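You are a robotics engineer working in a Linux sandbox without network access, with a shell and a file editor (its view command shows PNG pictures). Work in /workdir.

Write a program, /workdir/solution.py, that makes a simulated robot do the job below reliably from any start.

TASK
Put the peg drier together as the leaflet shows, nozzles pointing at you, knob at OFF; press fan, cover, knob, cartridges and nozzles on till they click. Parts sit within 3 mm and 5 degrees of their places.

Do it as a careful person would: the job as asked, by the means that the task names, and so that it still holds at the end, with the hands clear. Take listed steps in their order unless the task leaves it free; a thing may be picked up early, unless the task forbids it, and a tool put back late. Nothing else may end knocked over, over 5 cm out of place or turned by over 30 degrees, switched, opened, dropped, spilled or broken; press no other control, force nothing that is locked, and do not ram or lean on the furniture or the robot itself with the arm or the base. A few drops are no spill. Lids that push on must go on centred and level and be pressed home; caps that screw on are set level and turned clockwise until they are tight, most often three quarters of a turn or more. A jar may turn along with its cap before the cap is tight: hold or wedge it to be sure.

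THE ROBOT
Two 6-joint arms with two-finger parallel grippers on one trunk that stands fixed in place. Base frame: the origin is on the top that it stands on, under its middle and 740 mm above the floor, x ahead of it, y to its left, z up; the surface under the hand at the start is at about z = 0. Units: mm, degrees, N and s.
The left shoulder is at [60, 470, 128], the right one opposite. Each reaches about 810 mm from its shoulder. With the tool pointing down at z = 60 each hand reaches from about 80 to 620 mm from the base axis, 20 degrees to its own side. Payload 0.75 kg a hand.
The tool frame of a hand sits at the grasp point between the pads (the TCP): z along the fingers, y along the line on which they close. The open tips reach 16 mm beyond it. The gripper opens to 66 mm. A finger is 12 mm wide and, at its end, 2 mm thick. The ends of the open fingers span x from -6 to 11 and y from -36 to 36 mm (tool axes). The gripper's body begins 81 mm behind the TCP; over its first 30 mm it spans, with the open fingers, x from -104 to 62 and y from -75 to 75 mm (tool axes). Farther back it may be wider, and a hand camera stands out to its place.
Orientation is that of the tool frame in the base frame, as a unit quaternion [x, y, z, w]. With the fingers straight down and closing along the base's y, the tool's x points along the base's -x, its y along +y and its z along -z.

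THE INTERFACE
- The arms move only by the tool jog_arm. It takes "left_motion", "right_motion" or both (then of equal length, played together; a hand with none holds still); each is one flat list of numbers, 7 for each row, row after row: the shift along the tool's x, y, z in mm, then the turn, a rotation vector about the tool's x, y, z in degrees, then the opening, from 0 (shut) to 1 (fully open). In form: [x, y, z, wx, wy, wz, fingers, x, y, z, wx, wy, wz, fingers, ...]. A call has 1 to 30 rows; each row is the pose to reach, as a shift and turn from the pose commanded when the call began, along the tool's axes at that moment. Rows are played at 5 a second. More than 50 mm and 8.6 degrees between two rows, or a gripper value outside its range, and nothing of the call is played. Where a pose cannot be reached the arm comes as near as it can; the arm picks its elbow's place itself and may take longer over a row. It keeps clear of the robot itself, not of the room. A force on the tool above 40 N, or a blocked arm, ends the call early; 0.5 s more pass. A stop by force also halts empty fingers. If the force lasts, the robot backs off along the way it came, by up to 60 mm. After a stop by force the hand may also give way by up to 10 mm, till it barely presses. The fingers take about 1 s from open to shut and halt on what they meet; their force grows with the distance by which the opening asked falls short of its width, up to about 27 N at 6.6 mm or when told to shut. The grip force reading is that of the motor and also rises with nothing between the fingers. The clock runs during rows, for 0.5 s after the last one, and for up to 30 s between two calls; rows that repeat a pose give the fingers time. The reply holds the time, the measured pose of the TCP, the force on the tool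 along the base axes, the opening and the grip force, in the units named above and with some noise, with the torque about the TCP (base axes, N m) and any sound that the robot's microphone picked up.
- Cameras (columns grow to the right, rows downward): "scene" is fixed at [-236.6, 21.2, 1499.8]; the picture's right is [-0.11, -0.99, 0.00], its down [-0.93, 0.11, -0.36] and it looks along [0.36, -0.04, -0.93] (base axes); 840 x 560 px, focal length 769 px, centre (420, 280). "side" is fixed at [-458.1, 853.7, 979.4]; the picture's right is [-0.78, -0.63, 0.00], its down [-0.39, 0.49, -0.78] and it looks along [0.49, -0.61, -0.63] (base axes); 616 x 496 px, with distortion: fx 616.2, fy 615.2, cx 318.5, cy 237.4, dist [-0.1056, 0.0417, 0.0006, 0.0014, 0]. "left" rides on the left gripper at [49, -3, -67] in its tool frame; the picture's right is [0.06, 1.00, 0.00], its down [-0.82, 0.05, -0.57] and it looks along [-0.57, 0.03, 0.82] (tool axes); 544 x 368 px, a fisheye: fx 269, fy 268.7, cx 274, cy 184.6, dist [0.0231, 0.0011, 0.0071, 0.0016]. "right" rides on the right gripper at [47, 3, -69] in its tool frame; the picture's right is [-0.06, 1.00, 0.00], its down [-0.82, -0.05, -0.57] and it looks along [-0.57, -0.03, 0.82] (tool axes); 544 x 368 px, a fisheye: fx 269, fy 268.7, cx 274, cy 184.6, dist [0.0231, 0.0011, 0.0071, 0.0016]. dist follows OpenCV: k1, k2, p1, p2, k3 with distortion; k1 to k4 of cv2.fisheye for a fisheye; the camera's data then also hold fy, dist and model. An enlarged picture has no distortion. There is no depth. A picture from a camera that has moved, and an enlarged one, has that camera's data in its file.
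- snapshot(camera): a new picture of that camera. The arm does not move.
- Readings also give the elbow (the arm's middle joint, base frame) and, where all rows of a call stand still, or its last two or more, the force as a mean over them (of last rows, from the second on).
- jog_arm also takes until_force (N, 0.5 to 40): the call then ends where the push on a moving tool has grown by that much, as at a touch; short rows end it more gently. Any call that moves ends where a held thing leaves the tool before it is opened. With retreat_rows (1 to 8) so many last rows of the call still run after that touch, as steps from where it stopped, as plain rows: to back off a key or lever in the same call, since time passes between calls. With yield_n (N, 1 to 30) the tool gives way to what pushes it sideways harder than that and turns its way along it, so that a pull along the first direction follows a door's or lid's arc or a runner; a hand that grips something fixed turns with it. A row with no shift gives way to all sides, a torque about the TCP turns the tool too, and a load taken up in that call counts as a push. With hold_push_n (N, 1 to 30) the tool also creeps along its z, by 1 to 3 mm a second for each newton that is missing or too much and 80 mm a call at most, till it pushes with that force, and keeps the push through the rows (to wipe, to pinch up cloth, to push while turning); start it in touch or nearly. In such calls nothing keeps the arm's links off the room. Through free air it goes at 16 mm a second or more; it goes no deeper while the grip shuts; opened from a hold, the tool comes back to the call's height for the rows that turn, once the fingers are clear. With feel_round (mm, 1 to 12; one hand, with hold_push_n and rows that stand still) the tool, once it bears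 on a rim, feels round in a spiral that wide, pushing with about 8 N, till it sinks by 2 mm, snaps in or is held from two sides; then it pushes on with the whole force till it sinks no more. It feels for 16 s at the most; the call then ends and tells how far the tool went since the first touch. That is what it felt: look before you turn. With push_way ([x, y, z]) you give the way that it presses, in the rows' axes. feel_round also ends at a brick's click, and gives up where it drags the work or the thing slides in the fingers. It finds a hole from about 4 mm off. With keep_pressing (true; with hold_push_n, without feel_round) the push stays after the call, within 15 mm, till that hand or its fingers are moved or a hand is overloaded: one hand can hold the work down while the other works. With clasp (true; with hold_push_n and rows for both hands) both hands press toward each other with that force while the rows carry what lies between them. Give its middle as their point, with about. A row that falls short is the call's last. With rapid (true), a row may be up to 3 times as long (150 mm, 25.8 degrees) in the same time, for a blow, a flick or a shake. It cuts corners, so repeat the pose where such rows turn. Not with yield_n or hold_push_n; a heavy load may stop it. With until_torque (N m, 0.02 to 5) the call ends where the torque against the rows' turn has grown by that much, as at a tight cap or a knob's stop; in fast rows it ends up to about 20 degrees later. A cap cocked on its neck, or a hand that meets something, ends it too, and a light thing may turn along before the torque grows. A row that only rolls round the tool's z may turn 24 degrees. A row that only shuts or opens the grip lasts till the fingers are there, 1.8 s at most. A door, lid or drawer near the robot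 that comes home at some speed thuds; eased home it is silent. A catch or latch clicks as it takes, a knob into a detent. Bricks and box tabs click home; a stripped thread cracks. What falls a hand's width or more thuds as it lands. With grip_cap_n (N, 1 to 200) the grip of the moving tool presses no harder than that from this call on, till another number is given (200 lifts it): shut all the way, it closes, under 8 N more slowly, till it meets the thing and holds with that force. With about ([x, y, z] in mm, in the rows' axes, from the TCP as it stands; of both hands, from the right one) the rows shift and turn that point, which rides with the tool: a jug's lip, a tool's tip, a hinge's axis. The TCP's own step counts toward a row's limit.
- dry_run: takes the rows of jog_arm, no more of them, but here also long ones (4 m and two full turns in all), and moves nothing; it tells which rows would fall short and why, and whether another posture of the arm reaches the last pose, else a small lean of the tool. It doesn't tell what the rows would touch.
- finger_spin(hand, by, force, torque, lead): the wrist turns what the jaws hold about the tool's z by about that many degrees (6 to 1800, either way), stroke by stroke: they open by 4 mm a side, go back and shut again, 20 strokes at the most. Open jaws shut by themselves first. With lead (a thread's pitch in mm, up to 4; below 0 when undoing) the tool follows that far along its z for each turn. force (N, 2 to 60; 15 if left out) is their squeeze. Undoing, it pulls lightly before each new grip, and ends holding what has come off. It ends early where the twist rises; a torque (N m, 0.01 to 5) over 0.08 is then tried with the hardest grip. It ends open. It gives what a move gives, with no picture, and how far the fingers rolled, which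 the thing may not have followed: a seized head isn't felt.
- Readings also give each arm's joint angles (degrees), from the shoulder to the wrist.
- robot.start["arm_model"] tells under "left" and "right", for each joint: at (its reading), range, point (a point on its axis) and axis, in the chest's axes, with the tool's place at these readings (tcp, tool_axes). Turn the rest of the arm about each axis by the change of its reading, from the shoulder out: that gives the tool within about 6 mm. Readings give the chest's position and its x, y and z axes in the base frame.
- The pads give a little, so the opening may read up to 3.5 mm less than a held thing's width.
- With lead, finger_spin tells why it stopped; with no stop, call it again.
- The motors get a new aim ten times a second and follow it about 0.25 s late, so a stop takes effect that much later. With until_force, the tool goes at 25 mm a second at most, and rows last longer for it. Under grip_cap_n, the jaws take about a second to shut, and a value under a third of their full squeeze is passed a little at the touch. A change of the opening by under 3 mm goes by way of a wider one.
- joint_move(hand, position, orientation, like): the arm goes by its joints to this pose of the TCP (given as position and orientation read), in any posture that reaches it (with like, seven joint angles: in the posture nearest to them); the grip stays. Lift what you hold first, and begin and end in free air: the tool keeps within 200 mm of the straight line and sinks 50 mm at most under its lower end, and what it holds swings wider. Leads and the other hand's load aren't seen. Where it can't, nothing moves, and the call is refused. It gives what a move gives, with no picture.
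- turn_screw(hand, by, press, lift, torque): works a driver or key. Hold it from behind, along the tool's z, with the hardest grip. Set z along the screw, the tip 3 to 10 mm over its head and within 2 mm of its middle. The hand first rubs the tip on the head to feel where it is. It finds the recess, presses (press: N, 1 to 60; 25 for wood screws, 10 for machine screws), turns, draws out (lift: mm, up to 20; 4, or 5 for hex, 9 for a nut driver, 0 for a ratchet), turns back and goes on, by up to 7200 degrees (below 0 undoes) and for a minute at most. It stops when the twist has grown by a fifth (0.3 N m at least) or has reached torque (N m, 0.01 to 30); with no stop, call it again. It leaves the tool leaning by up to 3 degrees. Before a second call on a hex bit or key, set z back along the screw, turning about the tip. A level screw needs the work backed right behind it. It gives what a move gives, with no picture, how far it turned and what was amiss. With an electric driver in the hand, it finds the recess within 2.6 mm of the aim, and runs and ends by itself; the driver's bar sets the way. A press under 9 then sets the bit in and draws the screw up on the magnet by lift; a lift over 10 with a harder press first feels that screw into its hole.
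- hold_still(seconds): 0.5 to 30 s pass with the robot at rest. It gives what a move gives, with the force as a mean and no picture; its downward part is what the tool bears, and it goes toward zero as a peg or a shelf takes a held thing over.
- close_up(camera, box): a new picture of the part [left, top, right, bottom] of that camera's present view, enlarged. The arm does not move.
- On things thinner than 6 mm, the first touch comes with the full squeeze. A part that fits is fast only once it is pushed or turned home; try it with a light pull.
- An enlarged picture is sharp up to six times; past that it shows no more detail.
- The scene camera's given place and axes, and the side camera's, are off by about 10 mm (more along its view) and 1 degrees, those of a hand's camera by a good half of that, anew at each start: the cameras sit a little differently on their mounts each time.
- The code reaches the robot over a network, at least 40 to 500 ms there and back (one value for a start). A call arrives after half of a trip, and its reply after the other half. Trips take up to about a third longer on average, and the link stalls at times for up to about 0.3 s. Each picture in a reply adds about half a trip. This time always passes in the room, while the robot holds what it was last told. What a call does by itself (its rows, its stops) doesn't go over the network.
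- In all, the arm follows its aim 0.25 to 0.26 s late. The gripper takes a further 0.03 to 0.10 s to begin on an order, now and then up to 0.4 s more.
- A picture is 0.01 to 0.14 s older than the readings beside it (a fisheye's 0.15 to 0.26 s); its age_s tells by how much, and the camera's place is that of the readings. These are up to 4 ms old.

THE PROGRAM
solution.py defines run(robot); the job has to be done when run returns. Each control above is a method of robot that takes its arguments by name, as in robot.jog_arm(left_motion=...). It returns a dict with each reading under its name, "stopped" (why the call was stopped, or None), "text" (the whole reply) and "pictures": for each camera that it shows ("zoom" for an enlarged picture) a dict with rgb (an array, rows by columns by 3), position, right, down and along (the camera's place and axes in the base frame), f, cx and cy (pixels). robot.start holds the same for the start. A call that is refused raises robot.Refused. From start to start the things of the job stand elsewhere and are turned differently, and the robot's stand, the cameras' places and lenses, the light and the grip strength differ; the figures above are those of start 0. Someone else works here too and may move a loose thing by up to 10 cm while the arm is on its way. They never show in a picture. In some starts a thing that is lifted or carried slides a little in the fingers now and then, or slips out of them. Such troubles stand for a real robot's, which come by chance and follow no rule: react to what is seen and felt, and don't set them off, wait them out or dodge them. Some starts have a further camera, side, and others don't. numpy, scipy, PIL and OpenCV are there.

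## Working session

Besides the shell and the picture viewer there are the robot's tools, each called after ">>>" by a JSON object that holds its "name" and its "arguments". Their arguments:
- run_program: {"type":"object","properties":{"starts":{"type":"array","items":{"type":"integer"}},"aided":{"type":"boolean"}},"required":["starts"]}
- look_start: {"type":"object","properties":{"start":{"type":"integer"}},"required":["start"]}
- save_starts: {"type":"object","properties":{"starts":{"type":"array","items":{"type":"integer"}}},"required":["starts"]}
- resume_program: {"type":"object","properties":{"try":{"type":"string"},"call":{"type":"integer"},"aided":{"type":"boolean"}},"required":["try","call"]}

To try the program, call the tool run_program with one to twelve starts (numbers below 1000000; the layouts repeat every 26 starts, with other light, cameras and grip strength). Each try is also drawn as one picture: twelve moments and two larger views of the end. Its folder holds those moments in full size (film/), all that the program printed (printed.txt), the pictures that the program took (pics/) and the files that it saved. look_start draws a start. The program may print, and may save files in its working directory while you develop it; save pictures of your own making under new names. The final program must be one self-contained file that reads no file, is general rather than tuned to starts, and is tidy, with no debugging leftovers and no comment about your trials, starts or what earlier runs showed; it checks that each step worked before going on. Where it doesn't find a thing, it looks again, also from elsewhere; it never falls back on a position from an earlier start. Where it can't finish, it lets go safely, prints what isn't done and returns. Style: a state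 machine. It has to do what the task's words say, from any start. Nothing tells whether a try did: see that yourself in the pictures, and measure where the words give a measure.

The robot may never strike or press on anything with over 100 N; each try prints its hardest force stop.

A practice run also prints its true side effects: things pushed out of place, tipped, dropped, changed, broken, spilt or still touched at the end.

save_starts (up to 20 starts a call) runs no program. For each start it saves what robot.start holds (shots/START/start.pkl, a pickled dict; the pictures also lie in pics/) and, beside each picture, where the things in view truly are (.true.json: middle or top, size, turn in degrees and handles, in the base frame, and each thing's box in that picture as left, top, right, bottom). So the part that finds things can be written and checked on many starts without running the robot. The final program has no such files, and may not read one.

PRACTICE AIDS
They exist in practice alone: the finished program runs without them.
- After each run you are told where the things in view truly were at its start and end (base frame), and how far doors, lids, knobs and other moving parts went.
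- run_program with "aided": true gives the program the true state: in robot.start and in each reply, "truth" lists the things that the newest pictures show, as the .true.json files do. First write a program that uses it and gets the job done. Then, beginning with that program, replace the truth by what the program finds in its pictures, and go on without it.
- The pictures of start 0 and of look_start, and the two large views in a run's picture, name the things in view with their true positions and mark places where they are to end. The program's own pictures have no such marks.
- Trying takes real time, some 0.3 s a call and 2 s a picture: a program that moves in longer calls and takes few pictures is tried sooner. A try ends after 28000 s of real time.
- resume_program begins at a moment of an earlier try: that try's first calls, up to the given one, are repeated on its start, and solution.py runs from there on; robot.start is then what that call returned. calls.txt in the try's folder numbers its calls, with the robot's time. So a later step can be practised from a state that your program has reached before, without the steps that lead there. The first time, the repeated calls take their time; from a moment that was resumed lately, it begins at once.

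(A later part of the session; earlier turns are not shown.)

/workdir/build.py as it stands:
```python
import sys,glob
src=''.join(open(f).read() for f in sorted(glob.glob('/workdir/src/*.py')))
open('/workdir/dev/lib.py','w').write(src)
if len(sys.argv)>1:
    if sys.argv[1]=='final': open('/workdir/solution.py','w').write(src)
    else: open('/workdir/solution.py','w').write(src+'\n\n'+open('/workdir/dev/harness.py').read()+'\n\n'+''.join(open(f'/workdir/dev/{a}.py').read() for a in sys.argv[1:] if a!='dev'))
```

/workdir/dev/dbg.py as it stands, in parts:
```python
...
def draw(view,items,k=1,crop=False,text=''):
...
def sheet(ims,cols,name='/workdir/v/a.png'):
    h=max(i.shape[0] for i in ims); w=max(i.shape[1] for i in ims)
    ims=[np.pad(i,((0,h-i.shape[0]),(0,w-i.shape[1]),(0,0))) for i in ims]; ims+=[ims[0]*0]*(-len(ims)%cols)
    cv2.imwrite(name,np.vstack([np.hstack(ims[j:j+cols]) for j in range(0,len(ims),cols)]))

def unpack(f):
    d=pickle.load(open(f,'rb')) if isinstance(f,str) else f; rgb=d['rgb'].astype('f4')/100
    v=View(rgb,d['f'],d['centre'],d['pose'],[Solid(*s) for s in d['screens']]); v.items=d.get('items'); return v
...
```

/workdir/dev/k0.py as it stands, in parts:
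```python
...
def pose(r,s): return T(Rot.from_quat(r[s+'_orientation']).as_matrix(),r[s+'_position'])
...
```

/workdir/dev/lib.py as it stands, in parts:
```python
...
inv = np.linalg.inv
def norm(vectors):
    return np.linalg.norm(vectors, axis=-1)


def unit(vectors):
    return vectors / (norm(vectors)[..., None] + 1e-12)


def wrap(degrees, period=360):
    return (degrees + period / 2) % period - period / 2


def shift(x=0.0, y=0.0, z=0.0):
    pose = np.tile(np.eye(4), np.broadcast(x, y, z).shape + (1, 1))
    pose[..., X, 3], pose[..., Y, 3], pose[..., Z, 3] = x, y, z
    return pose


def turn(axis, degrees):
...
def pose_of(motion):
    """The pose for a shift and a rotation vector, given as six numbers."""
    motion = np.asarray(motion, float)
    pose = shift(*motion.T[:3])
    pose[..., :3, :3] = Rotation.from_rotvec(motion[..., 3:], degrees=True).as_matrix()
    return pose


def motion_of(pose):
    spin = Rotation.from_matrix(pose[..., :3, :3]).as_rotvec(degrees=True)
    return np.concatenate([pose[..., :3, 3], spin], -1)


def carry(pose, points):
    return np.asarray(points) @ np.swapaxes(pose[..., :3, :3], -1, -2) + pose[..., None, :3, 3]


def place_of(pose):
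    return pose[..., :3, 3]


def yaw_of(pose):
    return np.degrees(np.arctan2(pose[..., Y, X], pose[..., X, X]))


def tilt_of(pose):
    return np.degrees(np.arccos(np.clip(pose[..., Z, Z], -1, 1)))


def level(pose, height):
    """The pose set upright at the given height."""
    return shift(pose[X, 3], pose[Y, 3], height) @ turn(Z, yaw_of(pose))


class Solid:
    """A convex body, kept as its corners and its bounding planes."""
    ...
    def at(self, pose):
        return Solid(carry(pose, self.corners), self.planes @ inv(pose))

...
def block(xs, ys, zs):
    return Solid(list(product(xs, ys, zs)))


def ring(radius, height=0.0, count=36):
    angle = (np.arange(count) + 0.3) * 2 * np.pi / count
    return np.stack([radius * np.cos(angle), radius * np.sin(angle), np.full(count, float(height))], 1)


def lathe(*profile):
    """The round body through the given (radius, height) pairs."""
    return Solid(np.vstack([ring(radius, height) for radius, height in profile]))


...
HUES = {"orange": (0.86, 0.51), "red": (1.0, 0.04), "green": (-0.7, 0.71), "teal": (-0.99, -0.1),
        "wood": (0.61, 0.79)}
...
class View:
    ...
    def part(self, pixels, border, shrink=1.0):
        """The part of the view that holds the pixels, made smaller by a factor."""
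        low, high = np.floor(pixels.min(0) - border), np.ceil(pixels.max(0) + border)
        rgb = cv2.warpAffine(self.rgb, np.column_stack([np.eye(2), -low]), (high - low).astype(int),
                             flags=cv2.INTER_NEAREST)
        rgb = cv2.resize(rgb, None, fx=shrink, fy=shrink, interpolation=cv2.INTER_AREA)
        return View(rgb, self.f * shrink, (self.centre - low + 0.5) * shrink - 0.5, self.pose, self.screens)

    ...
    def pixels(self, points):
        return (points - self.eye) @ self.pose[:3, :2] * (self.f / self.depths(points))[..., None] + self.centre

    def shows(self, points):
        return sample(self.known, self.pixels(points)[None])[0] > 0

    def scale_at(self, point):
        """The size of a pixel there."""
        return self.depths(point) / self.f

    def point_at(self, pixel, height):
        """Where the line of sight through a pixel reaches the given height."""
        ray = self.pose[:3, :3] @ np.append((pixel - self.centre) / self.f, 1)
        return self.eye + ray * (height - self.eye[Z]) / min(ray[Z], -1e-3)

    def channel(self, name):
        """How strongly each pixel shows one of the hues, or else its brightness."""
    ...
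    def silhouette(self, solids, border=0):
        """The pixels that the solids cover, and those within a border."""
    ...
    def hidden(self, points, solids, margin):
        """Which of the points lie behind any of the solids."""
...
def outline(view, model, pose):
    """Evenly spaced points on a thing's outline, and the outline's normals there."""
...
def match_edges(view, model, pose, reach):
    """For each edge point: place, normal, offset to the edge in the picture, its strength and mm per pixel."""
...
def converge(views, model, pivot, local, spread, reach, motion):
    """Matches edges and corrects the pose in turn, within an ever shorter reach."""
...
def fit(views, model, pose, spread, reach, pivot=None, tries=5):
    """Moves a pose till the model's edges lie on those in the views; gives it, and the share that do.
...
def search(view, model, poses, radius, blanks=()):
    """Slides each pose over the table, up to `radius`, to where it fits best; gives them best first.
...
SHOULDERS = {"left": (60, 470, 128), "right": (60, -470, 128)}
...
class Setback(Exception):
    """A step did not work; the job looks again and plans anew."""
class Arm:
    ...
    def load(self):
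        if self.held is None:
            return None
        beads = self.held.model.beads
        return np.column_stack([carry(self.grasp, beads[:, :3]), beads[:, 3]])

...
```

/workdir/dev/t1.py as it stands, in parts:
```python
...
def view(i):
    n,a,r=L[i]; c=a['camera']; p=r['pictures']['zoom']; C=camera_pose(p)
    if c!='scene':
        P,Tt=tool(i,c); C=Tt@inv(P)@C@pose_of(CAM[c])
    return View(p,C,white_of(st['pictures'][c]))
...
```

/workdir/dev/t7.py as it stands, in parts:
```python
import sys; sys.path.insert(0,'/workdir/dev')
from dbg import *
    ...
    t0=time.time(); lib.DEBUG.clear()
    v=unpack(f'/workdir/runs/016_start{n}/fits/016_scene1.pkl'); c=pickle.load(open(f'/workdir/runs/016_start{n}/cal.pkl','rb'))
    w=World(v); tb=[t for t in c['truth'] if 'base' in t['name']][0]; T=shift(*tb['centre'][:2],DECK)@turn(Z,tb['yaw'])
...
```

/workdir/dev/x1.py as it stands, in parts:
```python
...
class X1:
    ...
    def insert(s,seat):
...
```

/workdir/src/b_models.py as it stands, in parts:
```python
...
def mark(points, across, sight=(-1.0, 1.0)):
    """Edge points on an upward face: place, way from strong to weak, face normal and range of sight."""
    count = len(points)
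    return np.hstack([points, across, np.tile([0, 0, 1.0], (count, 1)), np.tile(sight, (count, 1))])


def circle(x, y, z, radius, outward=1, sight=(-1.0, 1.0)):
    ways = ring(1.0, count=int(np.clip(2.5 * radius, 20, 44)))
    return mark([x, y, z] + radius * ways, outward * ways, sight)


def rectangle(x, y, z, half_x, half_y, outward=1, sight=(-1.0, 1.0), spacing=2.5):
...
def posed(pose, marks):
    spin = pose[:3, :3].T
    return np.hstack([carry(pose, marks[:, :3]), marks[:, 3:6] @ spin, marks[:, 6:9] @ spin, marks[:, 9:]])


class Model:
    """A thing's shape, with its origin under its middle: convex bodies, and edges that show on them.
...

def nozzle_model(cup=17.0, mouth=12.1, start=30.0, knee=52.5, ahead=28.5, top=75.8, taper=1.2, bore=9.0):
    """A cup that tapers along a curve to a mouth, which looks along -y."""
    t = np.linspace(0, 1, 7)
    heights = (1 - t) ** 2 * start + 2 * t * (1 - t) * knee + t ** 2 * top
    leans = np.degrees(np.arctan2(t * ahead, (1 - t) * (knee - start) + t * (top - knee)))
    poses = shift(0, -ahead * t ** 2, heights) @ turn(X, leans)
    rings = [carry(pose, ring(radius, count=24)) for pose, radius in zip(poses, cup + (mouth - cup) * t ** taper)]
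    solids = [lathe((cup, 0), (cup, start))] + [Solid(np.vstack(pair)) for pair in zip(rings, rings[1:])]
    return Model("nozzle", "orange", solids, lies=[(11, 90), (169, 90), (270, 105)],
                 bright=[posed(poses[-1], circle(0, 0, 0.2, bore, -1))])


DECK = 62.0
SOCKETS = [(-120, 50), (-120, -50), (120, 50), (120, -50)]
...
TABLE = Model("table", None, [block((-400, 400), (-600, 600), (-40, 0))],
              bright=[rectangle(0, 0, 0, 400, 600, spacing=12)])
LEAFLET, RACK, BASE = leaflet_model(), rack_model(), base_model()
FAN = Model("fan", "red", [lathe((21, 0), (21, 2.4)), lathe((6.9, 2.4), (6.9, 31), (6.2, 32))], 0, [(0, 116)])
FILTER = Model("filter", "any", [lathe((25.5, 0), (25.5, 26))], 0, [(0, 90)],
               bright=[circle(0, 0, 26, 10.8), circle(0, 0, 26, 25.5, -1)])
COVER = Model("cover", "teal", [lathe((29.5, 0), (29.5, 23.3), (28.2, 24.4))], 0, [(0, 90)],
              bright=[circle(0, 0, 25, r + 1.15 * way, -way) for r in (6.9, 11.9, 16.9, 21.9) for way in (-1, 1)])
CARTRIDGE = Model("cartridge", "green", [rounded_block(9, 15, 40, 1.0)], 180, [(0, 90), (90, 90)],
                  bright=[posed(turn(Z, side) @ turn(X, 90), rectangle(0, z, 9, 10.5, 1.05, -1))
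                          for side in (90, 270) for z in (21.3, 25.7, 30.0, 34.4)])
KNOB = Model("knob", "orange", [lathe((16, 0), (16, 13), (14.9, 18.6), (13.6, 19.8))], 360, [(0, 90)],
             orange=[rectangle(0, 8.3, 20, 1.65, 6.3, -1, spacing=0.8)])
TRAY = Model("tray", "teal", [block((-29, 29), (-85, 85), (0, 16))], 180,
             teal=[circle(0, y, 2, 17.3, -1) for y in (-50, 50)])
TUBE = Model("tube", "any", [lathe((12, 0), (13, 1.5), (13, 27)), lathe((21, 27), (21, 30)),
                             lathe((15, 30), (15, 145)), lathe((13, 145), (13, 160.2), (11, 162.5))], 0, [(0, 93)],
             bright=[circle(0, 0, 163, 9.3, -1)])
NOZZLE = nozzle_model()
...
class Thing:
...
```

View /workdir/v/a.png

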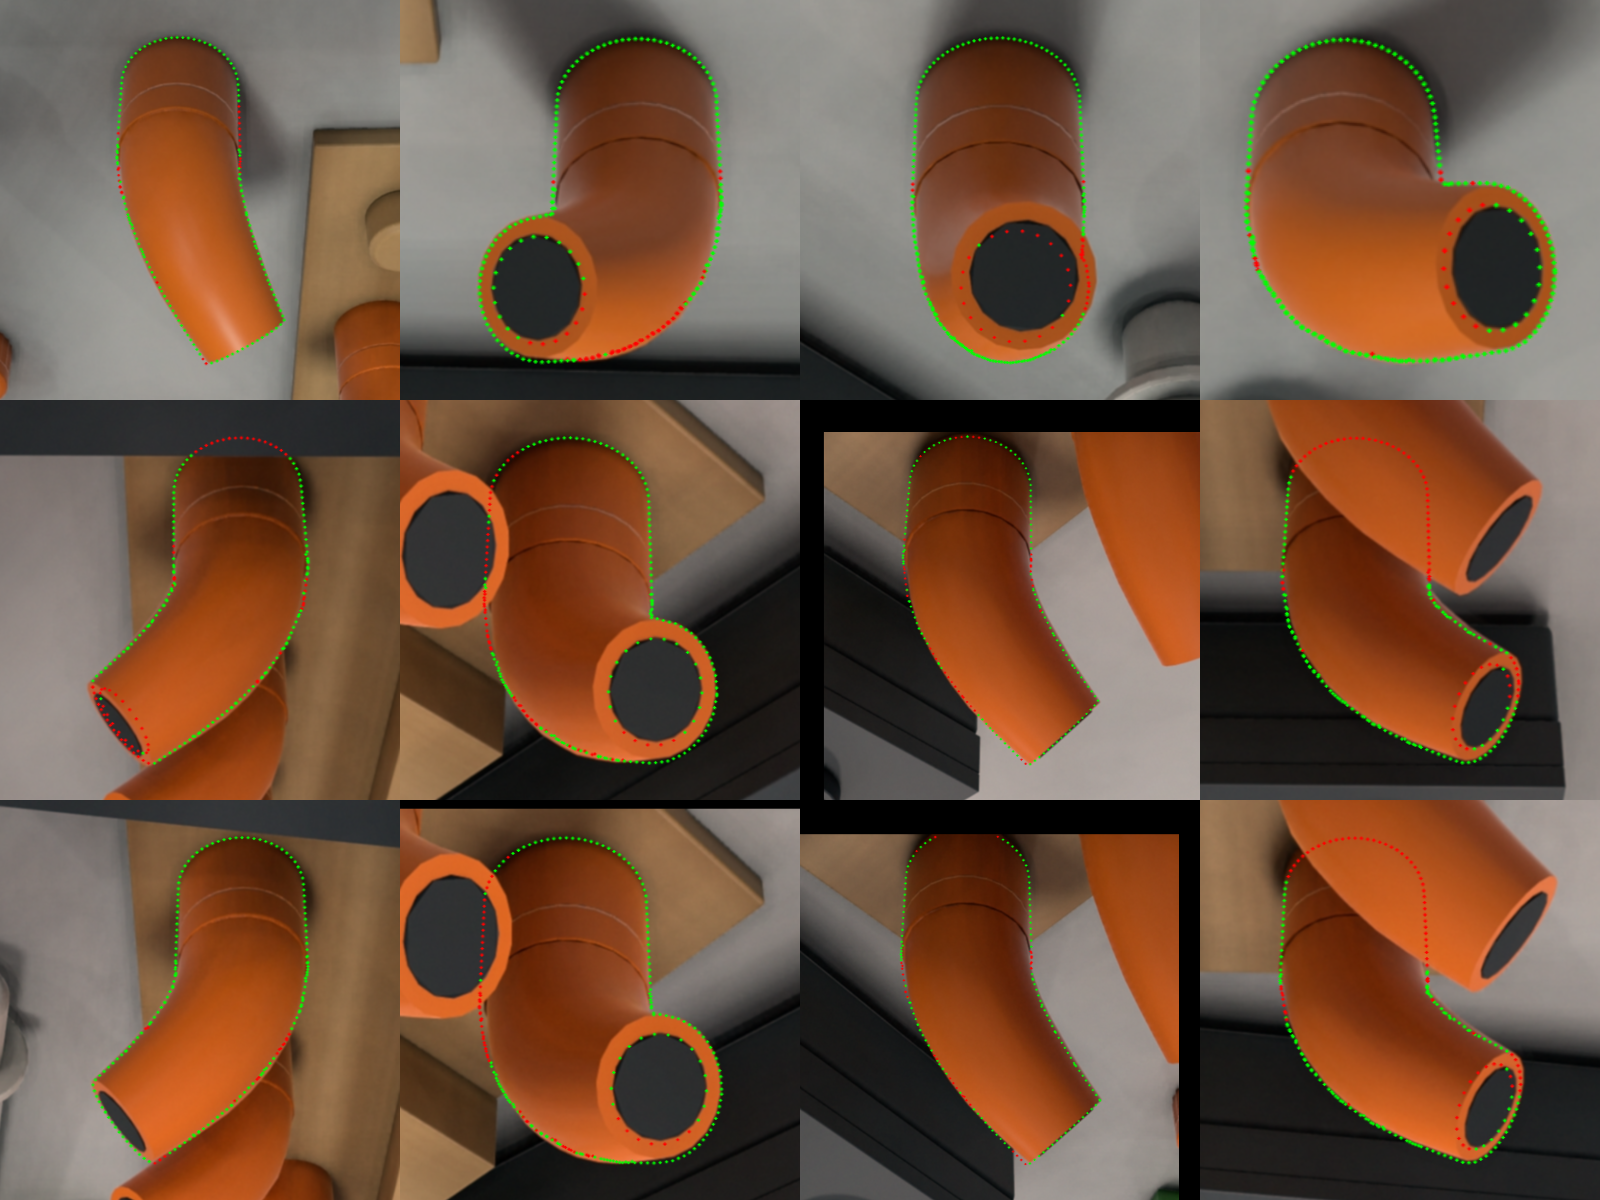

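```bash
cd /workdir && export OMP_NUM_THREADS=1 && cat > dev/t8.py <<'E'
import sys,glob; sys.path.insert(0,'/workdir/dev')
from dbg import *
def noz(cup=17,neck=16.6,mouth=12,start=30,knee=55,ahead=30,top=75,taper=1,bore=9,lean=0,lift=.2):
    t = np.linspace(0, 1, 7)
    heights = (1 - t) ** 2 * start + 2 * t * (1 - t) * knee + t ** 2 * top
    leans = np.degrees(np.arctan2(t * ahead, (1 - t) * (knee - start) + t * (top - knee)))+lean*t**4
    poses = shift(0, -ahead * t ** 2, heights) @ turn(X, leans)
    rings = [carry(pose, ring(radius, count=24)) for pose, radius in zip(poses, neck + (mouth - neck) * t ** taper)]
    solids = [lathe((cup, 0), (cup, start))] + [Solid(np.vstack(pair)) for pair in zip(rings, rings[1:])]
    return Model("nozzle", "orange", solids, bright=[posed(poses[-1], circle(0, 0, lift, bore, -1))])
S=[]; M0=noz()
for f in sorted(glob.glob('/workdir/runs/016_start*/fits/*_nozzle.pkl')):
    v=unpack(f); P0=v.items[0][1]
    c=pickle.load(open(f.split('/fits')[0]+'/cal.pkl','rb')); tb=[t for t in c['truth'] if 'base' in t['name']][0]; dy=wrap(yaw_of(c['base'])-tb['yaw'])
    g=search(v,M0,P0[None],20)[0]; d=g@inv(P0)
    for t in c['truth']:
        if 'nozzle' in t['name'] and t['tilt']<5 and norm(np.array(t['centre'])-carry(P0,[M0.middle])[0])>10: v.screens+=Thing(M0,d@shift(*t['centre'])@turn(Z,t['yaw'])@shift(*-M0.middle)).solids()
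    g=g@turn(Z,dy); P,a=fit([v],M0,g,[8,8,1,.3,.3,.3],3); v=v.part(v.pixels(carry(P,M0.corners)),25)
    S.append([v,P,P0,dy,a,f.split('start')[1][:12].replace('/fits/0',':'),g])
def report(m):
    for e in S:
        P,a=fit([e[0]],m,e[1],[8,8,2,.5,.5,8],2)
        print(e[5],'a%.2f'%a,'y%.1f'%wrap(yaw_of(P)-yaw_of(e[2])-e[3]),'z%.1f'%(P[2,3]-e[2][2,3]),end=' | ')
    print()
def cost(m,upd=False):
    c=0
    for e in S:
        g=shift(*e[1][:2,3],e[6][2,3])@shift(*-place_of(e[6]))@e[6]; piv=shift(*carry(g,[m.middle])[0])
        P,s=converge([e[0]],m,piv,inv(piv)@g,np.array([8,8,1,.15,.15,.25]),1.2,motion_of(inv(piv)@e[1]@inv(g)@piv)); M=match_edges(e[0],m,P,1.5); r=M[:,6]; w=M[:,7]
        c+=(w*r**2/(r**2+.4**2)).sum()/w.sum()
        if upd: e[1]=P
    return c
report(M0)
x=np.array([17,16.6,12,30,55,30,75,1,9,0,.2]); sc=np.array([.2,.4,.3,1,1.5,.6,.6,.15,.3,2,.3])
for st in (1,1,.5,.5,.3):
    cost(noz(*x),True); c=cost(noz(*x))
    for k in range(len(x)):
        for sg in (1,-1):
            moved=False
            for rep in range(3):
                y=x.copy(); y[k]+=sg*st*sc[k]; cy=cost(noz(*y))
                if cy<c-2e-3: x,c,moved=y,cy,True
                else: break
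            if moved: break
    print(x,round(c,2),np.ptp(noz(*x).corners,axis=0),flush=True)
report(noz(*x))
sheet([draw(e[0],[(noz(*x),e[1])],crop=300) for e in S[:12]],4)
E
time python dev/t8.py
```

```text
10:21_ a0.71 y0.6 z-0.3 | 10:22_ a0.91 y-0.7 z3.2 | 10:23_ a0.93 y-1.5 z2.8 | 10:24_ a0.94 y3.2 z3.4 | 11:21_ a0.74 y-0.9 z2.9 | 11:22_ a0.92 y1.8 z7.2 | 11:23_ a0.71 y-0.9 z1.1 | 11:24_ a0.78 y5.0 z3.2 | 2:21_n a0.81 y-0.7 z4.2 | 2:22_n a0.92 y1.3 z4.6 | 2:23_n a0.72 y-1.9 z-0.1 | 2:24_n a0.73 y3.3 z1.5 | 23:21_ a0.90 y-1.8 z2.6 | 23:22_ a0.80 y4.2 z4.3 | 23:23_ a0.79 y2.7 z0.8 | 23:24_ a0.88 y1.7 z1.0 | 35:21_ a0.84 y0.4 z2.0 | 35:22_ a0.97 y1.5 z3.0 | 35:23_ a0.77 y-1.7 z0.2 | 35:24_ a0.68 y3.9 z2.6 | 5:21_n a0.92 y-2.9 z3.3 | 5:22_n a0.83 y1.8 z4.5 | 5:23_n a0.84 y-0.1 z-1.2 | 5:24_n a0.83 y-1.2 z2.7 | 
[16.6 17.  12.6 30.  58.  29.4 75.   1.   9.3  0.  -0.1] 6.37 [33.9  52.64 85.87]
[16.8 17.  12.6 30.  58.  29.4 75.   1.   9.3  0.  -0.1] 6.1 [33.9  52.64 85.87]
[16.9 17.  12.6 30.  58.  29.1 74.7  1.   9.3  0.  -0.1] 5.98 [33.9  52.3  85.59]
[16.9  17.   12.6  29.5  58.   29.1  74.7   1.    9.15  1.   -0.25] 5.92 [33.9  52.11 85.7 ]
[16.9  17.   12.51 29.5  58.45 29.1  74.7   1.    9.15  0.4  -0.25] 5.89 [33.9  52.05 85.63]
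10:21_ a0.89 y-0.8 z-1.4 | 10:22_ a0.95 y0.9 z-0.7 | 10:23_ a0.98 y-0.8 z-1.8 | 10:24_ a0.87 y-0.3 z0.9 | 11:21_ a0.69 y2.3 z-2.8 | 11:22_ a0.96 y-0.5 z1.8 | 11:23_ a0.76 y2.7 z0.4 | 11:24_ a0.76 y1.2 z1.8 | 2:21_n a0.83 y2.1 z-1.2 | 2:22_n a0.94 y-0.7 z-0.5 | 2:23_n a0.75 y0.0 z-1.1 | 2:24_n a0.70 y1.6 z5.3 | 23:21_ a0.72 y3.1 z-0.3 | 23:22_ a0.81 y0.4 z1.4 | 23:23_ a0.85 y1.1 z0.0 | 23:24_ a0.92 y0.6 z0.6 | 35:21_ a0.82 y1.8 z-1.2 | 35:22_ a0.96 y-1.2 z-2.4 | 35:23_ a0.81 y-1.3 z-0.7 | 35:24_ a0.67 y0.3 z2.3 | 5:21_n a0.82 y0.2 z-0.2 | 5:22_n a0.83 y-0.5 z1.5 | 5:23_n a0.89 y0.3 z-0.7 | 5:24_n a0.84 y-1.0 z0.7 | 
real	0m28.885s
user	0m28.818s
sys	0m0.084s
```

View /workdir/v/a.png

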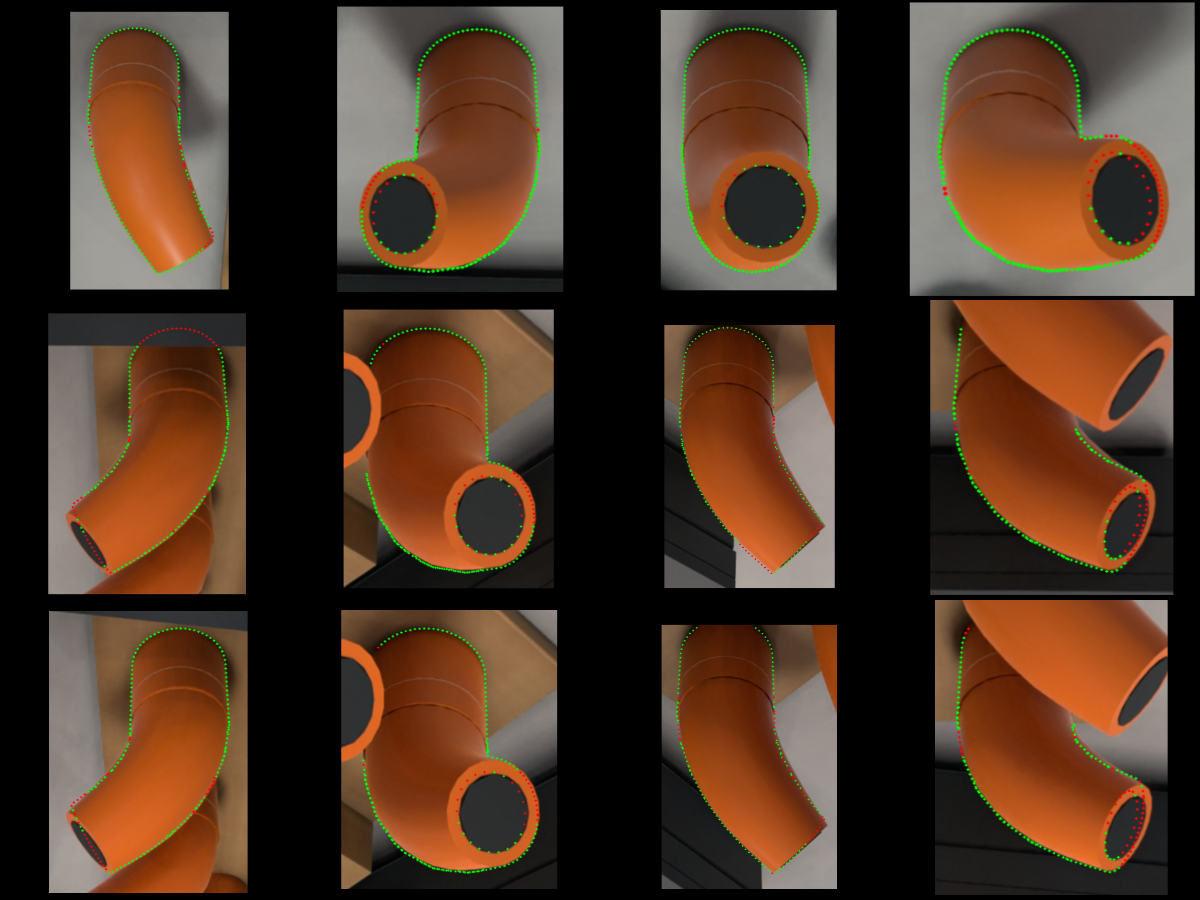

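```bash
cd /workdir && export OMP_NUM_THREADS=1 && cat > dev/t9.py <<'E'
exec(open('/workdir/dev/t8.py').read().split('def cost')[0])
from scipy.sparse import lil_matrix
def rings_of(x,n=7,count=24):
    cup,neck,mid,mouth,start,k1,y2,z2,ahead,top,bore,lift=x
    t=np.linspace(0,1,n)[:,None]; C=np.array([[0,start],[0,k1],[y2,z2],[ahead,top]])
    p=(1-t)**3*C[0]+3*t*(1-t)**2*C[1]+3*t*t*(1-t)*C[2]+t**3*C[3]; d=(1-t)**2*(C[1]-C[0])+2*t*(1-t)*(C[2]-C[1])+t*t*(C[3]-C[2]); t=t[:,0]
    poses=shift(0,-p[:,0],p[:,1])@turn(X,np.degrees(np.arctan2(d[:,0],d[:,1]))); rad=(1-t)**2*neck+2*t*(1-t)*mid+t*t*mouth
    R=[carry(P,ring(r,count=count)) for P,r in zip(poses,rad)]
    return [np.vstack([ring(cup,0),ring(cup,start)])]+[np.vstack(a) for a in zip(R,R[1:])],poses,rad
def model(x):
    b,poses,_=rings_of(x); return Model('nozzle','orange',[Solid(c) for c in b],bright=[posed(poses[-1],circle(0,0,x[11],x[10],-1))])
def sd(px,q):
    h=px[cv2.convexHull(px.astype('f4'),returnPoints=False)[:,0]]; e=np.roll(h,-1,0)-h; nrm=unit(np.stack([e[:,1],-e[:,0]],1)); nrm*=np.sign(((h-h.mean(0))*nrm).sum(1))[:,None]
    return (q@nrm.T-(h*nrm).sum(1)).max(1)
x=np.array([17,17,14.8,12.4,30,47,10,62,30.5,75,9.2,0.]); mot=np.zeros((len(S),6))
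piv=[shift(*carry(e[6],[M0.middle])[0]) for e in S]; pose=lambda i,m:piv[i]@pose_of(m)@inv(piv[i])@S[i][6]
for i,e in enumerate(S): mot[i]=motion_of(inv(piv[i])@e[1]@inv(e[6])@piv[i])
for w in (3,2.5,2,1.5,1.2):
    m=model(x); T=[]
    for i,e in enumerate(S):
        a=match_edges(e[0],Model('n','orange',m.solids),pose(i,mot[i]),w); mm=Model('n',None,m.solids); mm.marks=m.marks; b=match_edges(e[0],mm,pose(i,mot[i]),w)
        T.append([e[0].pixels(k[k[:,7]>.6,:3]+k[k[:,7]>.6,3:6]*k[k[:,7]>.6,6:7]) for k in (a,b)])
    def res(v,split=False):
        b,poses,_=rings_of(v[:12]); out=[]; disc=carry(poses[-1],ring(v[10],v[11]))
        for i,e in enumerate(S):
            mi=v[12+6*i:18+6*i]; P=pose(i,mi); s=e[0].scale_at(place_of(P))
            out.append(np.r_[np.min([sd(e[0].pixels(carry(P,c)),T[i][0]) for c in b],0)*s/.3/2,sd(e[0].pixels(carry(P,disc)),T[i][1])*s/.3/2,mi/[8,8,2.5,.35,.35,.5]])
        return out if split else np.concatenate(out)
    v=np.r_[x,mot.ravel()]; L=[len(o) for o in res(v,True)]; J=lil_matrix((sum(L),len(v))); J[:,:12]=1; k=0
    for i,l in enumerate(L): J[k:k+l,12+6*i:18+6*i]=1; k+=l
    r=least_squares(res,v,jac_sparsity=J,loss='cauchy',f_scale=.5,diff_step=None,max_nfev=8,x_scale='jac'); x,mot=r.x[:12],r.x[12:].reshape(-1,6)
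    print(x,round(r.cost,1),np.ptp(model(x).corners,axis=0),mot[:,2].mean().round(1),flush=True)
for i,e in enumerate(S): e[1]=pose(i,mot[i])
report(model(x)); b,poses,rad=rings_of(x); print(np.c_[-poses[:,1,3],poses[:,2,3],tilt_of(poses),rad])
sheet([draw(e[0],[(model(x),e[1])],crop=300) for e in S[:8]],4)
E
time python dev/t9.py
```

```text
[16.9  16.61 15.58 12.02 27.47 48.05 10.59 61.67 30.4  75.05  9.01 -0.22] 306.8 [33.76 53.98 84.98] 1.1
[16.87 16.48 15.93 12.02 27.42 48.16 10.78 61.52 30.33 75.1   8.95 -0.19] 266.1 [33.7  54.01 84.94] 1.1
[16.86 16.38 16.11 11.98 27.27 48.33 10.97 61.41 30.28 75.11  8.93 -0.18] 237.6 [33.68 54.03 84.85] 1.1
[16.86 16.31 16.27 11.94 27.35 48.44 11.09 61.36 30.22 75.18  8.92 -0.17] 218.8 [33.66 54.03 84.83] 1.1
[16.86 16.23 16.36 11.92 27.56 48.44 11.18 61.33 30.2  75.2   8.92 -0.15] 207.6 [33.67 54.04 84.8 ] 1.1
10:21_ a0.94 y-1.2 z-0.9 | 10:22_ a0.96 y-1.1 z2.1 | 10:23_ a0.98 y-0.2 z1.6 | 10:24_ a0.97 y-0.1 z0.9 | 11:21_ a0.70 y1.6 z1.8 | 11:22_ a0.98 y1.9 z4.8 | 11:23_ a0.84 y1.4 z1.2 | 11:24_ a0.93 y2.0 z1.6 | 2:21_n a0.81 y2.2 z2.6 | 2:22_n a0.99 y2.1 z2.3 | 2:23_n a0.88 y0.1 z0.0 | 2:24_n a0.91 y0.8 z1.7 | 23:21_ a0.92 y1.9 z1.3 | 23:22_ a0.98 y2.7 z3.3 | 23:23_ a0.86 y0.5 z0.0 | 23:24_ a0.92 y1.1 z-0.4 | 35:21_ a0.87 y0.3 z1.9 | 35:22_ a1.00 y1.4 z0.3 | 35:23_ a0.86 y-0.8 z-0.4 | 35:24_ a0.85 y1.7 z1.3 | 5:21_n a0.99 y-0.7 z1.9 | 5:22_n a0.99 y1.5 z2.5 | 5:23_n a0.91 y-0.5 z-0.8 | 5:24_n a0.99 y-1.1 z1.8 | 
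[[-0.   27.56  0.   16.23]
 [ 0.92 37.38 11.13 16.14]
 [ 3.6  46.11 23.17 15.81]
 [ 7.97 54.01 34.36 15.22]
 [13.92 61.33 43.36 14.37]
 [21.36 68.31 49.79 13.27]
 [30.2  75.2  53.91 11.92]]
real	0m13.677s
user	0m13.555s
sys	0m0.119s
```

```bash
cd /workdir && export OMP_NUM_THREADS=1 && python - <<'E'
s=open('/workdir/src/b_models.py').read()
old=s[s.index('def nozzle_model'):s.index('DECK = 62.0')]
s=s.replace(old,'''def nozzle_model():
    """A cup that tapers along a curve to a mouth, which looks along -y."""
    ahead, heights, leans, radii = np.array([(0, 28, 0, 16.3), (0.9, 37.4, 11, 16.1), (3.6, 46.1, 23, 15.8),
                                             (8, 54, 34, 15.2), (13.9, 61.3, 43, 14.4), (21.4, 68.3, 50, 13.3),
                                             (30.2, 75.2, 54, 12)]).T
    poses = shift(0, -ahead, heights) @ turn(X, leans)
    rings = [carry(pose, ring(radius, count=24)) for pose, radius in zip(poses, radii)]
    solids = [lathe((16.9, 0), (16.9, 28.5))] + [Solid(np.vstack(pair)) for pair in zip(rings, rings[1:])]
    return Model("nozzle", "orange", solids, lies=[(11, 90), (169, 90), (270, 105)],
                 bright=[posed(poses[-1], circle(0, 0, -0.1, 8.95, -1))])


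''')
open('/workdir/src/b_models.py','w').write(s)
E
cat > src/e_survey.py <<'E'


# ---------------------------------------------------------------- finding things

KIT = {FAN: 1, FILTER: 1, COVER: 1, CARTRIDGE: 2, KNOB: 1, TRAY: 2, TUBE: 4, NOZZLE: 4}
TRUNK = [lathe((30, 0), (30, 620)), block((-200, 60), (-105, 105), (590, 760))]
FEET = [lathe((58, 0), (58, 30))] + [
    solid.at(shift(x, y)) for x, y, _ in SHOULDERS.values()
    for solid in (lathe((105, 0), (105, 22)), lathe((80, 0), (80, 175)), block((-200, 0), (-50, 50), (0, 75)))]


def solids_of(things):
    return [solid for thing in things for solid in thing.solids()]


def find_fixture(view, model, poses, radius, spread):
    """A large thing that stands somewhere round the given poses."""
    guesses = search(view, model, poses, radius, view.screens)[:4]
    pose, agreement = max((fit([view], model, guess, spread, 8, tries=3) for guess in guesses), key=lambda r: r[1])
    if agreement < 0.3:
        raise Setback(f"the {model.name} was not found")
    return Thing(model, pose)


def clues(view, shade):
    """The pixels that may belong to a part which shows in this shade."""
    if shade in HUES:
        return view.channel(shade) > 0.17
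    slope = norm(np.dstack(np.gradient(view.channel("bright"))))
    return cv2.morphologyEx(np.uint8(slope > 0.03), cv2.MORPH_CLOSE, np.ones((9, 9))) & view.known > 0


def likeness(view, thing):
    """How far the picture shows a part's outline, and its colour within, from 0 to 1."""
    points = outline(view, thing.model, thing.pose)[0]
    inside = view.silhouette(thing.solids()) & (view.known > 0)
    if not (len(points) and inside.any()):
        return 0.0
    shown = np.mean(view.shows(points) & ~view.hidden(points, view.screens, 1.5))
    if thing.model.shade in HUES:
        coloured = clues(view, thing.model.shade)[inside]
    else:
        coloured = (view.rgb[inside].mean(1) > 0.6) == (thing.model is TUBE)
    return np.sqrt(shown) * min(1.0, coloured.mean() / 0.6)


def play_of(thing):
    """How far a resting part may be off a guess, along and about upright axes."""
    if tilt_of(thing.pose) > 20:
        return [8, 8, 2, 5, 5, 10]
    return [8, 8, 1.5, 0.4, 0.4, 10 if thing.model.period else 0.1]


class World:
    """What stands where."""

    def __init__(self, view):
        flat = [10, 10, 6, 0.5, 0.5, 2]
        arms = view.screens
        self.base = find_fixture(view, BASE, shift(320, 0, DECK) @ turn(Z, np.arange(0, 360, 3.0)), 300,
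                                 [10, 10, 20, 0.3, 0.3, 3])
        view.pose = shift(z=DECK - self.base.pose[Z, 3]) @ view.pose
        self.leaflet = find_fixture(view, LEAFLET, shift(520, 0) @ turn(Z, np.arange(-110, -69, 2.0)), 150, flat)
        self.rack = find_fixture(view, RACK, shift(400, -300) @ turn(Z, np.arange(0, 360, 5.0)), 300, flat)
        view.screens = arms + self.leaflet.solids() + FEET
        self.table = find_fixture(view, TABLE, shift(320, -25) @ turn(Z, np.arange(-3, 3.1, 0.5)), 150, flat)
        view.screens = arms
        for thing in self.fixtures():
            thing.pose = level(thing.pose, DECK if thing is self.base else 0)
        self.loose, self.seated = [], []

    def fixtures(self):
        return [self.table, self.leaflet, self.rack, self.base]

    def floor_at(self, place):
        """The height of what a part would stand on there."""
        tops = [solid for solid in self.rack.solids()[:2] + self.base.solids()[:1]
                if solid.heights(np.append(place[:2], solid.high[Z] - 3)).max() < 0]
        return max([solid.high[Z] for solid in tops], default=0.0)

    def onto_floor(self, view, model, pose):
        """The pose slid along the line of sight till the part rests on what is under it."""
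        middle = carry(pose, [model.middle])[0]
        rise = middle[Z] - carry(pose, model.corners)[:, Z].min()
        for floor in (DECK, 33, 8, 0):
            moved = shift(*view.point_at(view.pixels(middle), floor + rise) - middle) @ pose
            if floor == 0 or abs(self.floor_at(carry(moved, [(0, 0, model.height / 2)])[0]) - floor) < 3:
                return moved

    def explanations(self, view, model, pixel, blanks):
        """Yields the ways in which a part of this kind could rest at the pixel, each after its merit."""
        for index, rest in enumerate(model.rests):
            turns = turn(Z, np.arange(0, 360 if index else model.period + 1e-6, np.clip(500 / model.radius, 6, 15)))
            place = view.point_at(pixel, carry(rest, [model.middle])[0, Z])
            for guess in search(view, model, shift(*place[:2]) @ turns @ rest, model.radius + 8, blanks)[:3]:
                guess = search(view, model, self.onto_floor(view, model, guess)[None], 12, blanks)[0]
                thing, near = Thing(model, guess), view.part(view.pixels(carry(guess, model.corners)), 30)
                thing.pose, agreement = fit([near], model, guess, play_of(thing), 3, tries=2)
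                yield agreement * likeness(near, thing) * (0.9 if index else 1), thing

    def find_parts(self, view, wanted):
        """Looks for so many more parts of each kind, and adds them to the loose ones."""
        room = view.silhouette([block((-390, 390), (-588, 588), (-1, 0)).at(self.table.pose)])
        scale = view.scale_at(view.point_at(view.size / 2, 0))
        arms, size = view.screens, int(16 / scale) | 1
        for shade in ("teal", "green", "red", "orange", "any"):
            known = solids_of(self.loose + self.seated)
            backdrop = solids_of([self.leaflet, self.base, self.rack] if shade == "any" else [self.leaflet])
            backdrop += arms + FEET * (shade == "any")
            mask = clues(view, shade) & room & ~view.silhouette(backdrop + known, 5 / scale)
            for _ in range(16):
                models = [model for model in KIT if model.shade == shade and wanted[model] > 0]
                _, density, _, pixel = cv2.minMaxLoc(cv2.blur(np.float32(mask), (size, size)))
                if density < 0.3 or not models:
                    break
                view.screens = arms + known
                options = [option for model in models for option in self.explanations(view, model, pixel, known)]
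                merit, thing = max(options, key=lambda option: option[0])
                DEBUG.append((shade, pixel, density, merit, thing))
                if merit > 0.45:
                    self.loose.append(thing)
                    wanted[thing.model] -= 1
                    known += thing.solids()
                    mask &= ~view.silhouette(thing.solids(), 6 / scale)
                else:
                    mask &= cv2.circle(np.ones(mask.shape, np.uint8), pixel, int(22 / scale), 0, -1) > 0
        view.screens = arms
DEBUG=[]
E
python build.py && (python dev/t7.py 2 5 35 10 11 14 > /tmp/a.txt 2>&1 & python dev/t7.py 16 17 18 23 24 25 > /tmp/b.txt 2>&1; wait; cat /tmp/a.txt /tmp/b.txt)
```

```text
2 table [346. -43.   0.] 0.3 a0.25; leaflet [537. -63.   0.] -90.8 a0.20; rack [ 425. -364.    0.] -89.7 a0.33; base [402. -58.  62.] -97.0 a0.97;
   time 6.4 11.0 missing {}
    tra 0.99 e4/0, tra 1.00 e2/-0, cov 0.95 e2, car* 0.90 e4/83, car 0.94 e1/0, fan 0.93 e3, noz 0.84 e2/-2, noz 0.96 e1/2, noz 0.93 e1/2, noz 0.84 e201/-122, kno 0.87 e2/-5, tub 0.72 e3, tub 0.74 e3, fil 0.84 e5, tub 0.82 e3, tub* 0.81 e1
Traceback (most recent call last):
  File "/workdir/dev/t7.py", line 9, in <module>
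    v.pose=T@inv(w.base.pose)@v.pose; w=World(v); t1=time.time()
                                        ~~~~~^^^
  File "/workdir/dev/lib.py", line 950, in __init__
    self.rack = find_fixture(view, RACK, shift(400, -300) @ turn(Z, np.arange(0, 360, 5.0)), 300, flat)
                ~~~~~~~~~~~~^^^^^^^^^^^^^^^^^^^^^^^^^^^^^^^^^^^^^^^^^^^^^^^^^^^^^^^^^^^^^^^^^^^^^^^^^^^
  File "/workdir/dev/lib.py", line 907, in find_fixture
    raise Setback(f"the {model.name} was not found")
lib.Setback: the rack was not found
16 table [344. -45.   0.] -0.5 a0.14; leaflet [518. -67.   0.] -90.5 a0.19; rack [ 430. -374.    0.] -90.9 a0.04; base [395.  -8.  62.] -88.0 a0.79;
   time 7.9 12.0 missing {}
    tra 0.99 e4/-0, tra 0.90 e5/-0, cov 0.98 e5, car 0.74 e5/-2, car 0.73 e5/-1, fan 0.94 e1, noz 0.88 e89/-178, noz 0.78 e3/-0, noz 0.87 e3/-1, noz 0.85 e2/-0, kno 0.91 e2/5, tub 0.83 e4, tub 0.79 e1, tub 0.91 e5, tub 0.91 e2, fil 0.86 e3
17 table [345. -44.   0.] -0.2 a0.51; leaflet [522. -18.   0.] -89.1 a0.24; rack [ 413. -366.    0.] -85.9 a0.25; base [329. -16.  62.] 4.0 a1.00;
   time 7.0 11.5 missing {}
    tra 1.00 e3/0, tra 1.00 e2/-0, cov 0.91 e2, car 0.96 e1/-1, car 1.00 e1/1, fan 0.99 e3, noz 0.89 e1/0, noz 0.96 e1/1, noz 0.86 e56/169, noz* 0.87 e1/5, kno 0.86 e0/-2, tub 0.87 e3, tub 0.78 e1, tub 0.78 e1, tub 0.79 e1, fil 0.92 e2
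18 table [345. -45.   0.] -0.1 a0.32; leaflet [532.  11.   0.] -89.5 a0.27; rack [ 428. -375.    0.] -90.3 a0.08; base [390.  31.  62.] 103.0 a0.93;
   time 6.2 10.5 missing {}
    tra 0.91 e2/-0, cov 0.94 e2, tra 1.00 e1/-0, car 0.88 e7/0, car 0.96 e2/-0, fan 0.92 e2, noz 0.89 e5/-1, noz* 0.73 e196/135, noz 0.81 e5/1, noz* 0.76 e2/2, kno 0.78 e4/-6, tub 0.73 e5, tub 0.74 e5, fil 0.88 e2, tub* 0.51 e34, tub 0.65 e2
23 table [346. -43.   0.] 0.5 a0.26; leaflet [534. -12.   0.] -89.9 a0.21; rack [ 389. -371.    0.] -89.5 a0.17; base [359. -48.  62.] -90.0 a0.99;
   time 6.4 12.2 missing {}
    tra 0.78 e2/1, tra 0.98 e5/0, cov 0.96 e2, car 0.97 e2/0, car 1.00 e3/0, fan 0.94 e2, noz 0.95 e2/3, noz 0.92 e2/4, noz 0.94 e55/-15, kno* 0.68 e164/51, noz* 0.61 e2/18, tub 0.76 e3, tub 0.74 e2, tub* 0.52 e7, tub 0.82 e3, fil 0.96 e3
Traceback (most recent call last):
  File "/workdir/dev/t7.py", line 9, in <module>
    v.pose=T@inv(w.base.pose)@v.pose; w=World(v); t1=time.time()
                                        ~~~~~^^^
  File "/workdir/dev/lib.py", line 949, in __init__
    self.leaflet = find_fixture(view, LEAFLET, shift(520, 0) @ turn(Z, np.arange(-110, -69, 2.0)), 150, flat)
                   ~~~~~~~~~~~~^^^^^^^^^^^^^^^^^^^^^^^^^^^^^^^^^^^^^^^^^^^^^^^^^^^^^^^^^^^^^^^^^^^^^^^^^^^^^^
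  File "/workdir/dev/lib.py", line 907, in find_fixture
    raise Setback(f"the {model.name} was not found")
lib.Setback: the leaflet was not found
```

```bash
cd /workdir && export OMP_NUM_THREADS=1 && cat > dev/t10.py <<'E'
import sys; sys.path.insert(0,'/workdir/dev')
from dbg import *
def leaf(w,h,lean,x,y,a,b,cy,z0):
    face = shift(z=z0)@turn(X, lean)
    cells = np.array([(x, cy, 0) for x in range(-95, 200, 8)])
    prints = [rectangle(x, y, 0, a, b, -1, spacing=5), mark(cells, np.tile([0, 1, 0], (len(cells), 1)))]
    return Model("leaflet", None, LEAFLET.solids, any=[posed(face, rectangle(0, h/2, 0, w, h/2, spacing=12))], bright=[posed(face, marks) for marks in prints])
def rack(w,f,b0,b1,h,hy,r,s):
    solids = [block((-w, w), (-f, b1), (0, 8)), block((-w, w), (b0, b1), (8, h))]
    return Model("rack", "wood", solids, bright=[circle(x*s, hy, h, r, -1) for x in (-1.5,-.5,.5,1.5)])
V=[];ims=[]
for n in (2,5,35,10,11,14,16,17,18,23,24,25):
    v=unpack(f'/workdir/runs/016_start{n}/fits/016_scene1.pkl'); c=pickle.load(open(f'/workdir/runs/016_start{n}/cal.pkl','rb'))
    tb=[t for t in c['truth'] if 'base' in t['name']][0]; T=shift(*tb['centre'][:2],DECK)@turn(Z,tb['yaw'])
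    P,a=fit([v],BASE,search(v,BASE,T@turn(Z,np.arange(-3,4.)),50)[0],[10,10,20,.3,.3,3],5); v.pose=T@inv(P)@v.pose
    m,poses,rad=(LEAFLET,shift(520, 0) @ turn(Z, np.arange(-110, -69, 2.0)), 150) if sys.argv[1]=='l' else (RACK, shift(400, -300) @ turn(Z, np.arange(0, 360, 5.0)), 300)
    g=search(v,m,poses,rad)[0]; g=search(v,m,g@turn(Z,np.arange(-3,4.)),20)[0]; P,a=fit([v],m,g,[10,10,1,.3,.3,2],5); v=v.part(v.pixels(carry(P,m.corners)),30); V.append([v,P]); print(n,place_of(P).round(0),yaw_of(P).round(),round(a,2),end='; ')
f,x,sc=(leaf,np.array([209,298,60,101,44.5,56.5,33,181,0.]),np.array([1,2,1,1,1,.5,.5,1,1])) if sys.argv[1]=='l' else (rack,np.array([120,73,13,73,33,43,14,60.]),np.array([1,1,1,1,1,1,.3,.3]))
def cost(m,w,upd=False):
    c=0
    for e in V:
        P,s=fit([e[0]],m,level(e[1],0),[10,10,1,.3,.3,2],2,tries=1); M=match_edges(e[0],m,P,w); r=M[:,6]; k=M[:,7]
        c+=(k*r**2/(r**2+(w/3)**2)).sum()/k.sum()
        if upd: e[1]=P
    return c
for st,w in ((2,6),(2,5),(1,4),(1,3),(.5,3)):
    cost(f(*x),w,True); c=cost(f(*x),w)
    for k in range(len(x)):
        for sg in (1,-1):
            moved=False
            for rep in range(3):
                y=x.copy(); y[k]+=sg*st*sc[k]; cy=cost(f(*y),w)
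                if cy<c-5e-3: x,c,moved=y,cy,True
                else: break
            if moved: break
    print(x,round(c,2),flush=True)
print([round(fit([e[0]],f(*x),e[1],[10,10,1,.3,.3,2],2)[1],2) for e in V])
sheet([draw(e[0],[(f(*x),e[1])],crop=400) for e in V[:2]+V[-2:]],4,f'/workdir/v/{sys.argv[1]}.png')
E
(python dev/t10.py l > /tmp/a.txt 2>&1 & python dev/t10.py r > /tmp/b.txt 2>&1; wait; cat /tmp/a.txt /tmp/b.txt); python -c "
import cv2,numpy as np
cv2.imwrite('v/a.png',np.vstack([cv2.imread('v/l.png'),cv2.imread('v/r.png')]))"
```

```text
2 [543. -62.   4.] -91.0 0.78; 5 [ 553. -124.    4.] -90.0 0.8; 35 [509.  12.   1.] -98.0 0.8; 10 [551. -21.   4.] -90.0 0.79; 11 [551. -27.   3.] -91.0 0.69; 14 [544. -37.   4.] -87.0 0.75; 16 [531. -72.  -1.] -90.0 0.57; 17 [526. -18.   5.] -89.0 0.82; 18 [536.  11.   5.] -90.0 0.82; 23 [540. -14.   3.] -90.0 0.75; 24 [547.  26.   4.] -91.0 0.79; 25 [539. -28.   4.] -91.0 0.6; [211.  302.   60.  101.   46.5  57.5  34.  185.    2. ] 1.44
[211.  302.   60.  101.   46.5  57.5  34.  185.    2. ] 1.62
[211.  304.   60.  101.   45.5  57.5  34.5 185.    2. ] 1.02
[211.  304.   60.  101.   45.5  57.5  34.5 185.    1. ] 1.17
[211.   304.    60.5  101.    45.5   57.5   34.25 184.5    1.  ] 1.09
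[np.float64(0.97), np.float64(0.79), np.float64(0.72), np.float64(0.97), np.float64(0.99), np.float64(1.0), np.float64(0.4), np.float64(0.99), np.float64(0.98), np.float64(1.0), np.float64(0.89), np.float64(0.86)]
2 [ 422. -363.   -1.] -90.0 0.71; 5 [ 427. -354.   -1.] -90.0 0.69; 35 [ 381. -363.   -0.] -93.0 0.61; 10 [ 411. -358.    0.] -89.0 0.83; 11 [ 423. -365.   -0.] -90.0 0.76; 14 [ 420. -369.    1.] -90.0 0.83; 16 [ 418. -365.   -1.] -90.0 0.62; 17 [ 411. -365.   -0.] -86.0 0.68; 18 [ 422. -365.    0.] -90.0 0.66; 23 [ 385. -369.   -1.] -89.0 0.69; 24 [ 426. -265.   -1.] -91.0 0.7; 25 [ 420. -365.   -0.] -90.0 0.69; [120.  69.  13.  73.  33.  43.  14.  60.] 1.16
[120.  69.  13.  73.  33.  43.  14.  60.] 1.4
[119.   70.   13.   73.   32.   43.   14.   59.7] 1.09
[119.   70.   13.   73.   32.   43.   14.   59.7] 1.48
[119.5   70.    13.    73.    32.    43.    14.    59.85] 1.38
[np.float64(0.92), np.float64(0.95), np.float64(0.77), np.float64(0.99), np.float64(0.95), np.float64(0.95), np.float64(0.84), np.float64(0.83), np.float64(0.86), np.float64(0.93), np.float64(0.89), np.float64(0.89)]
```

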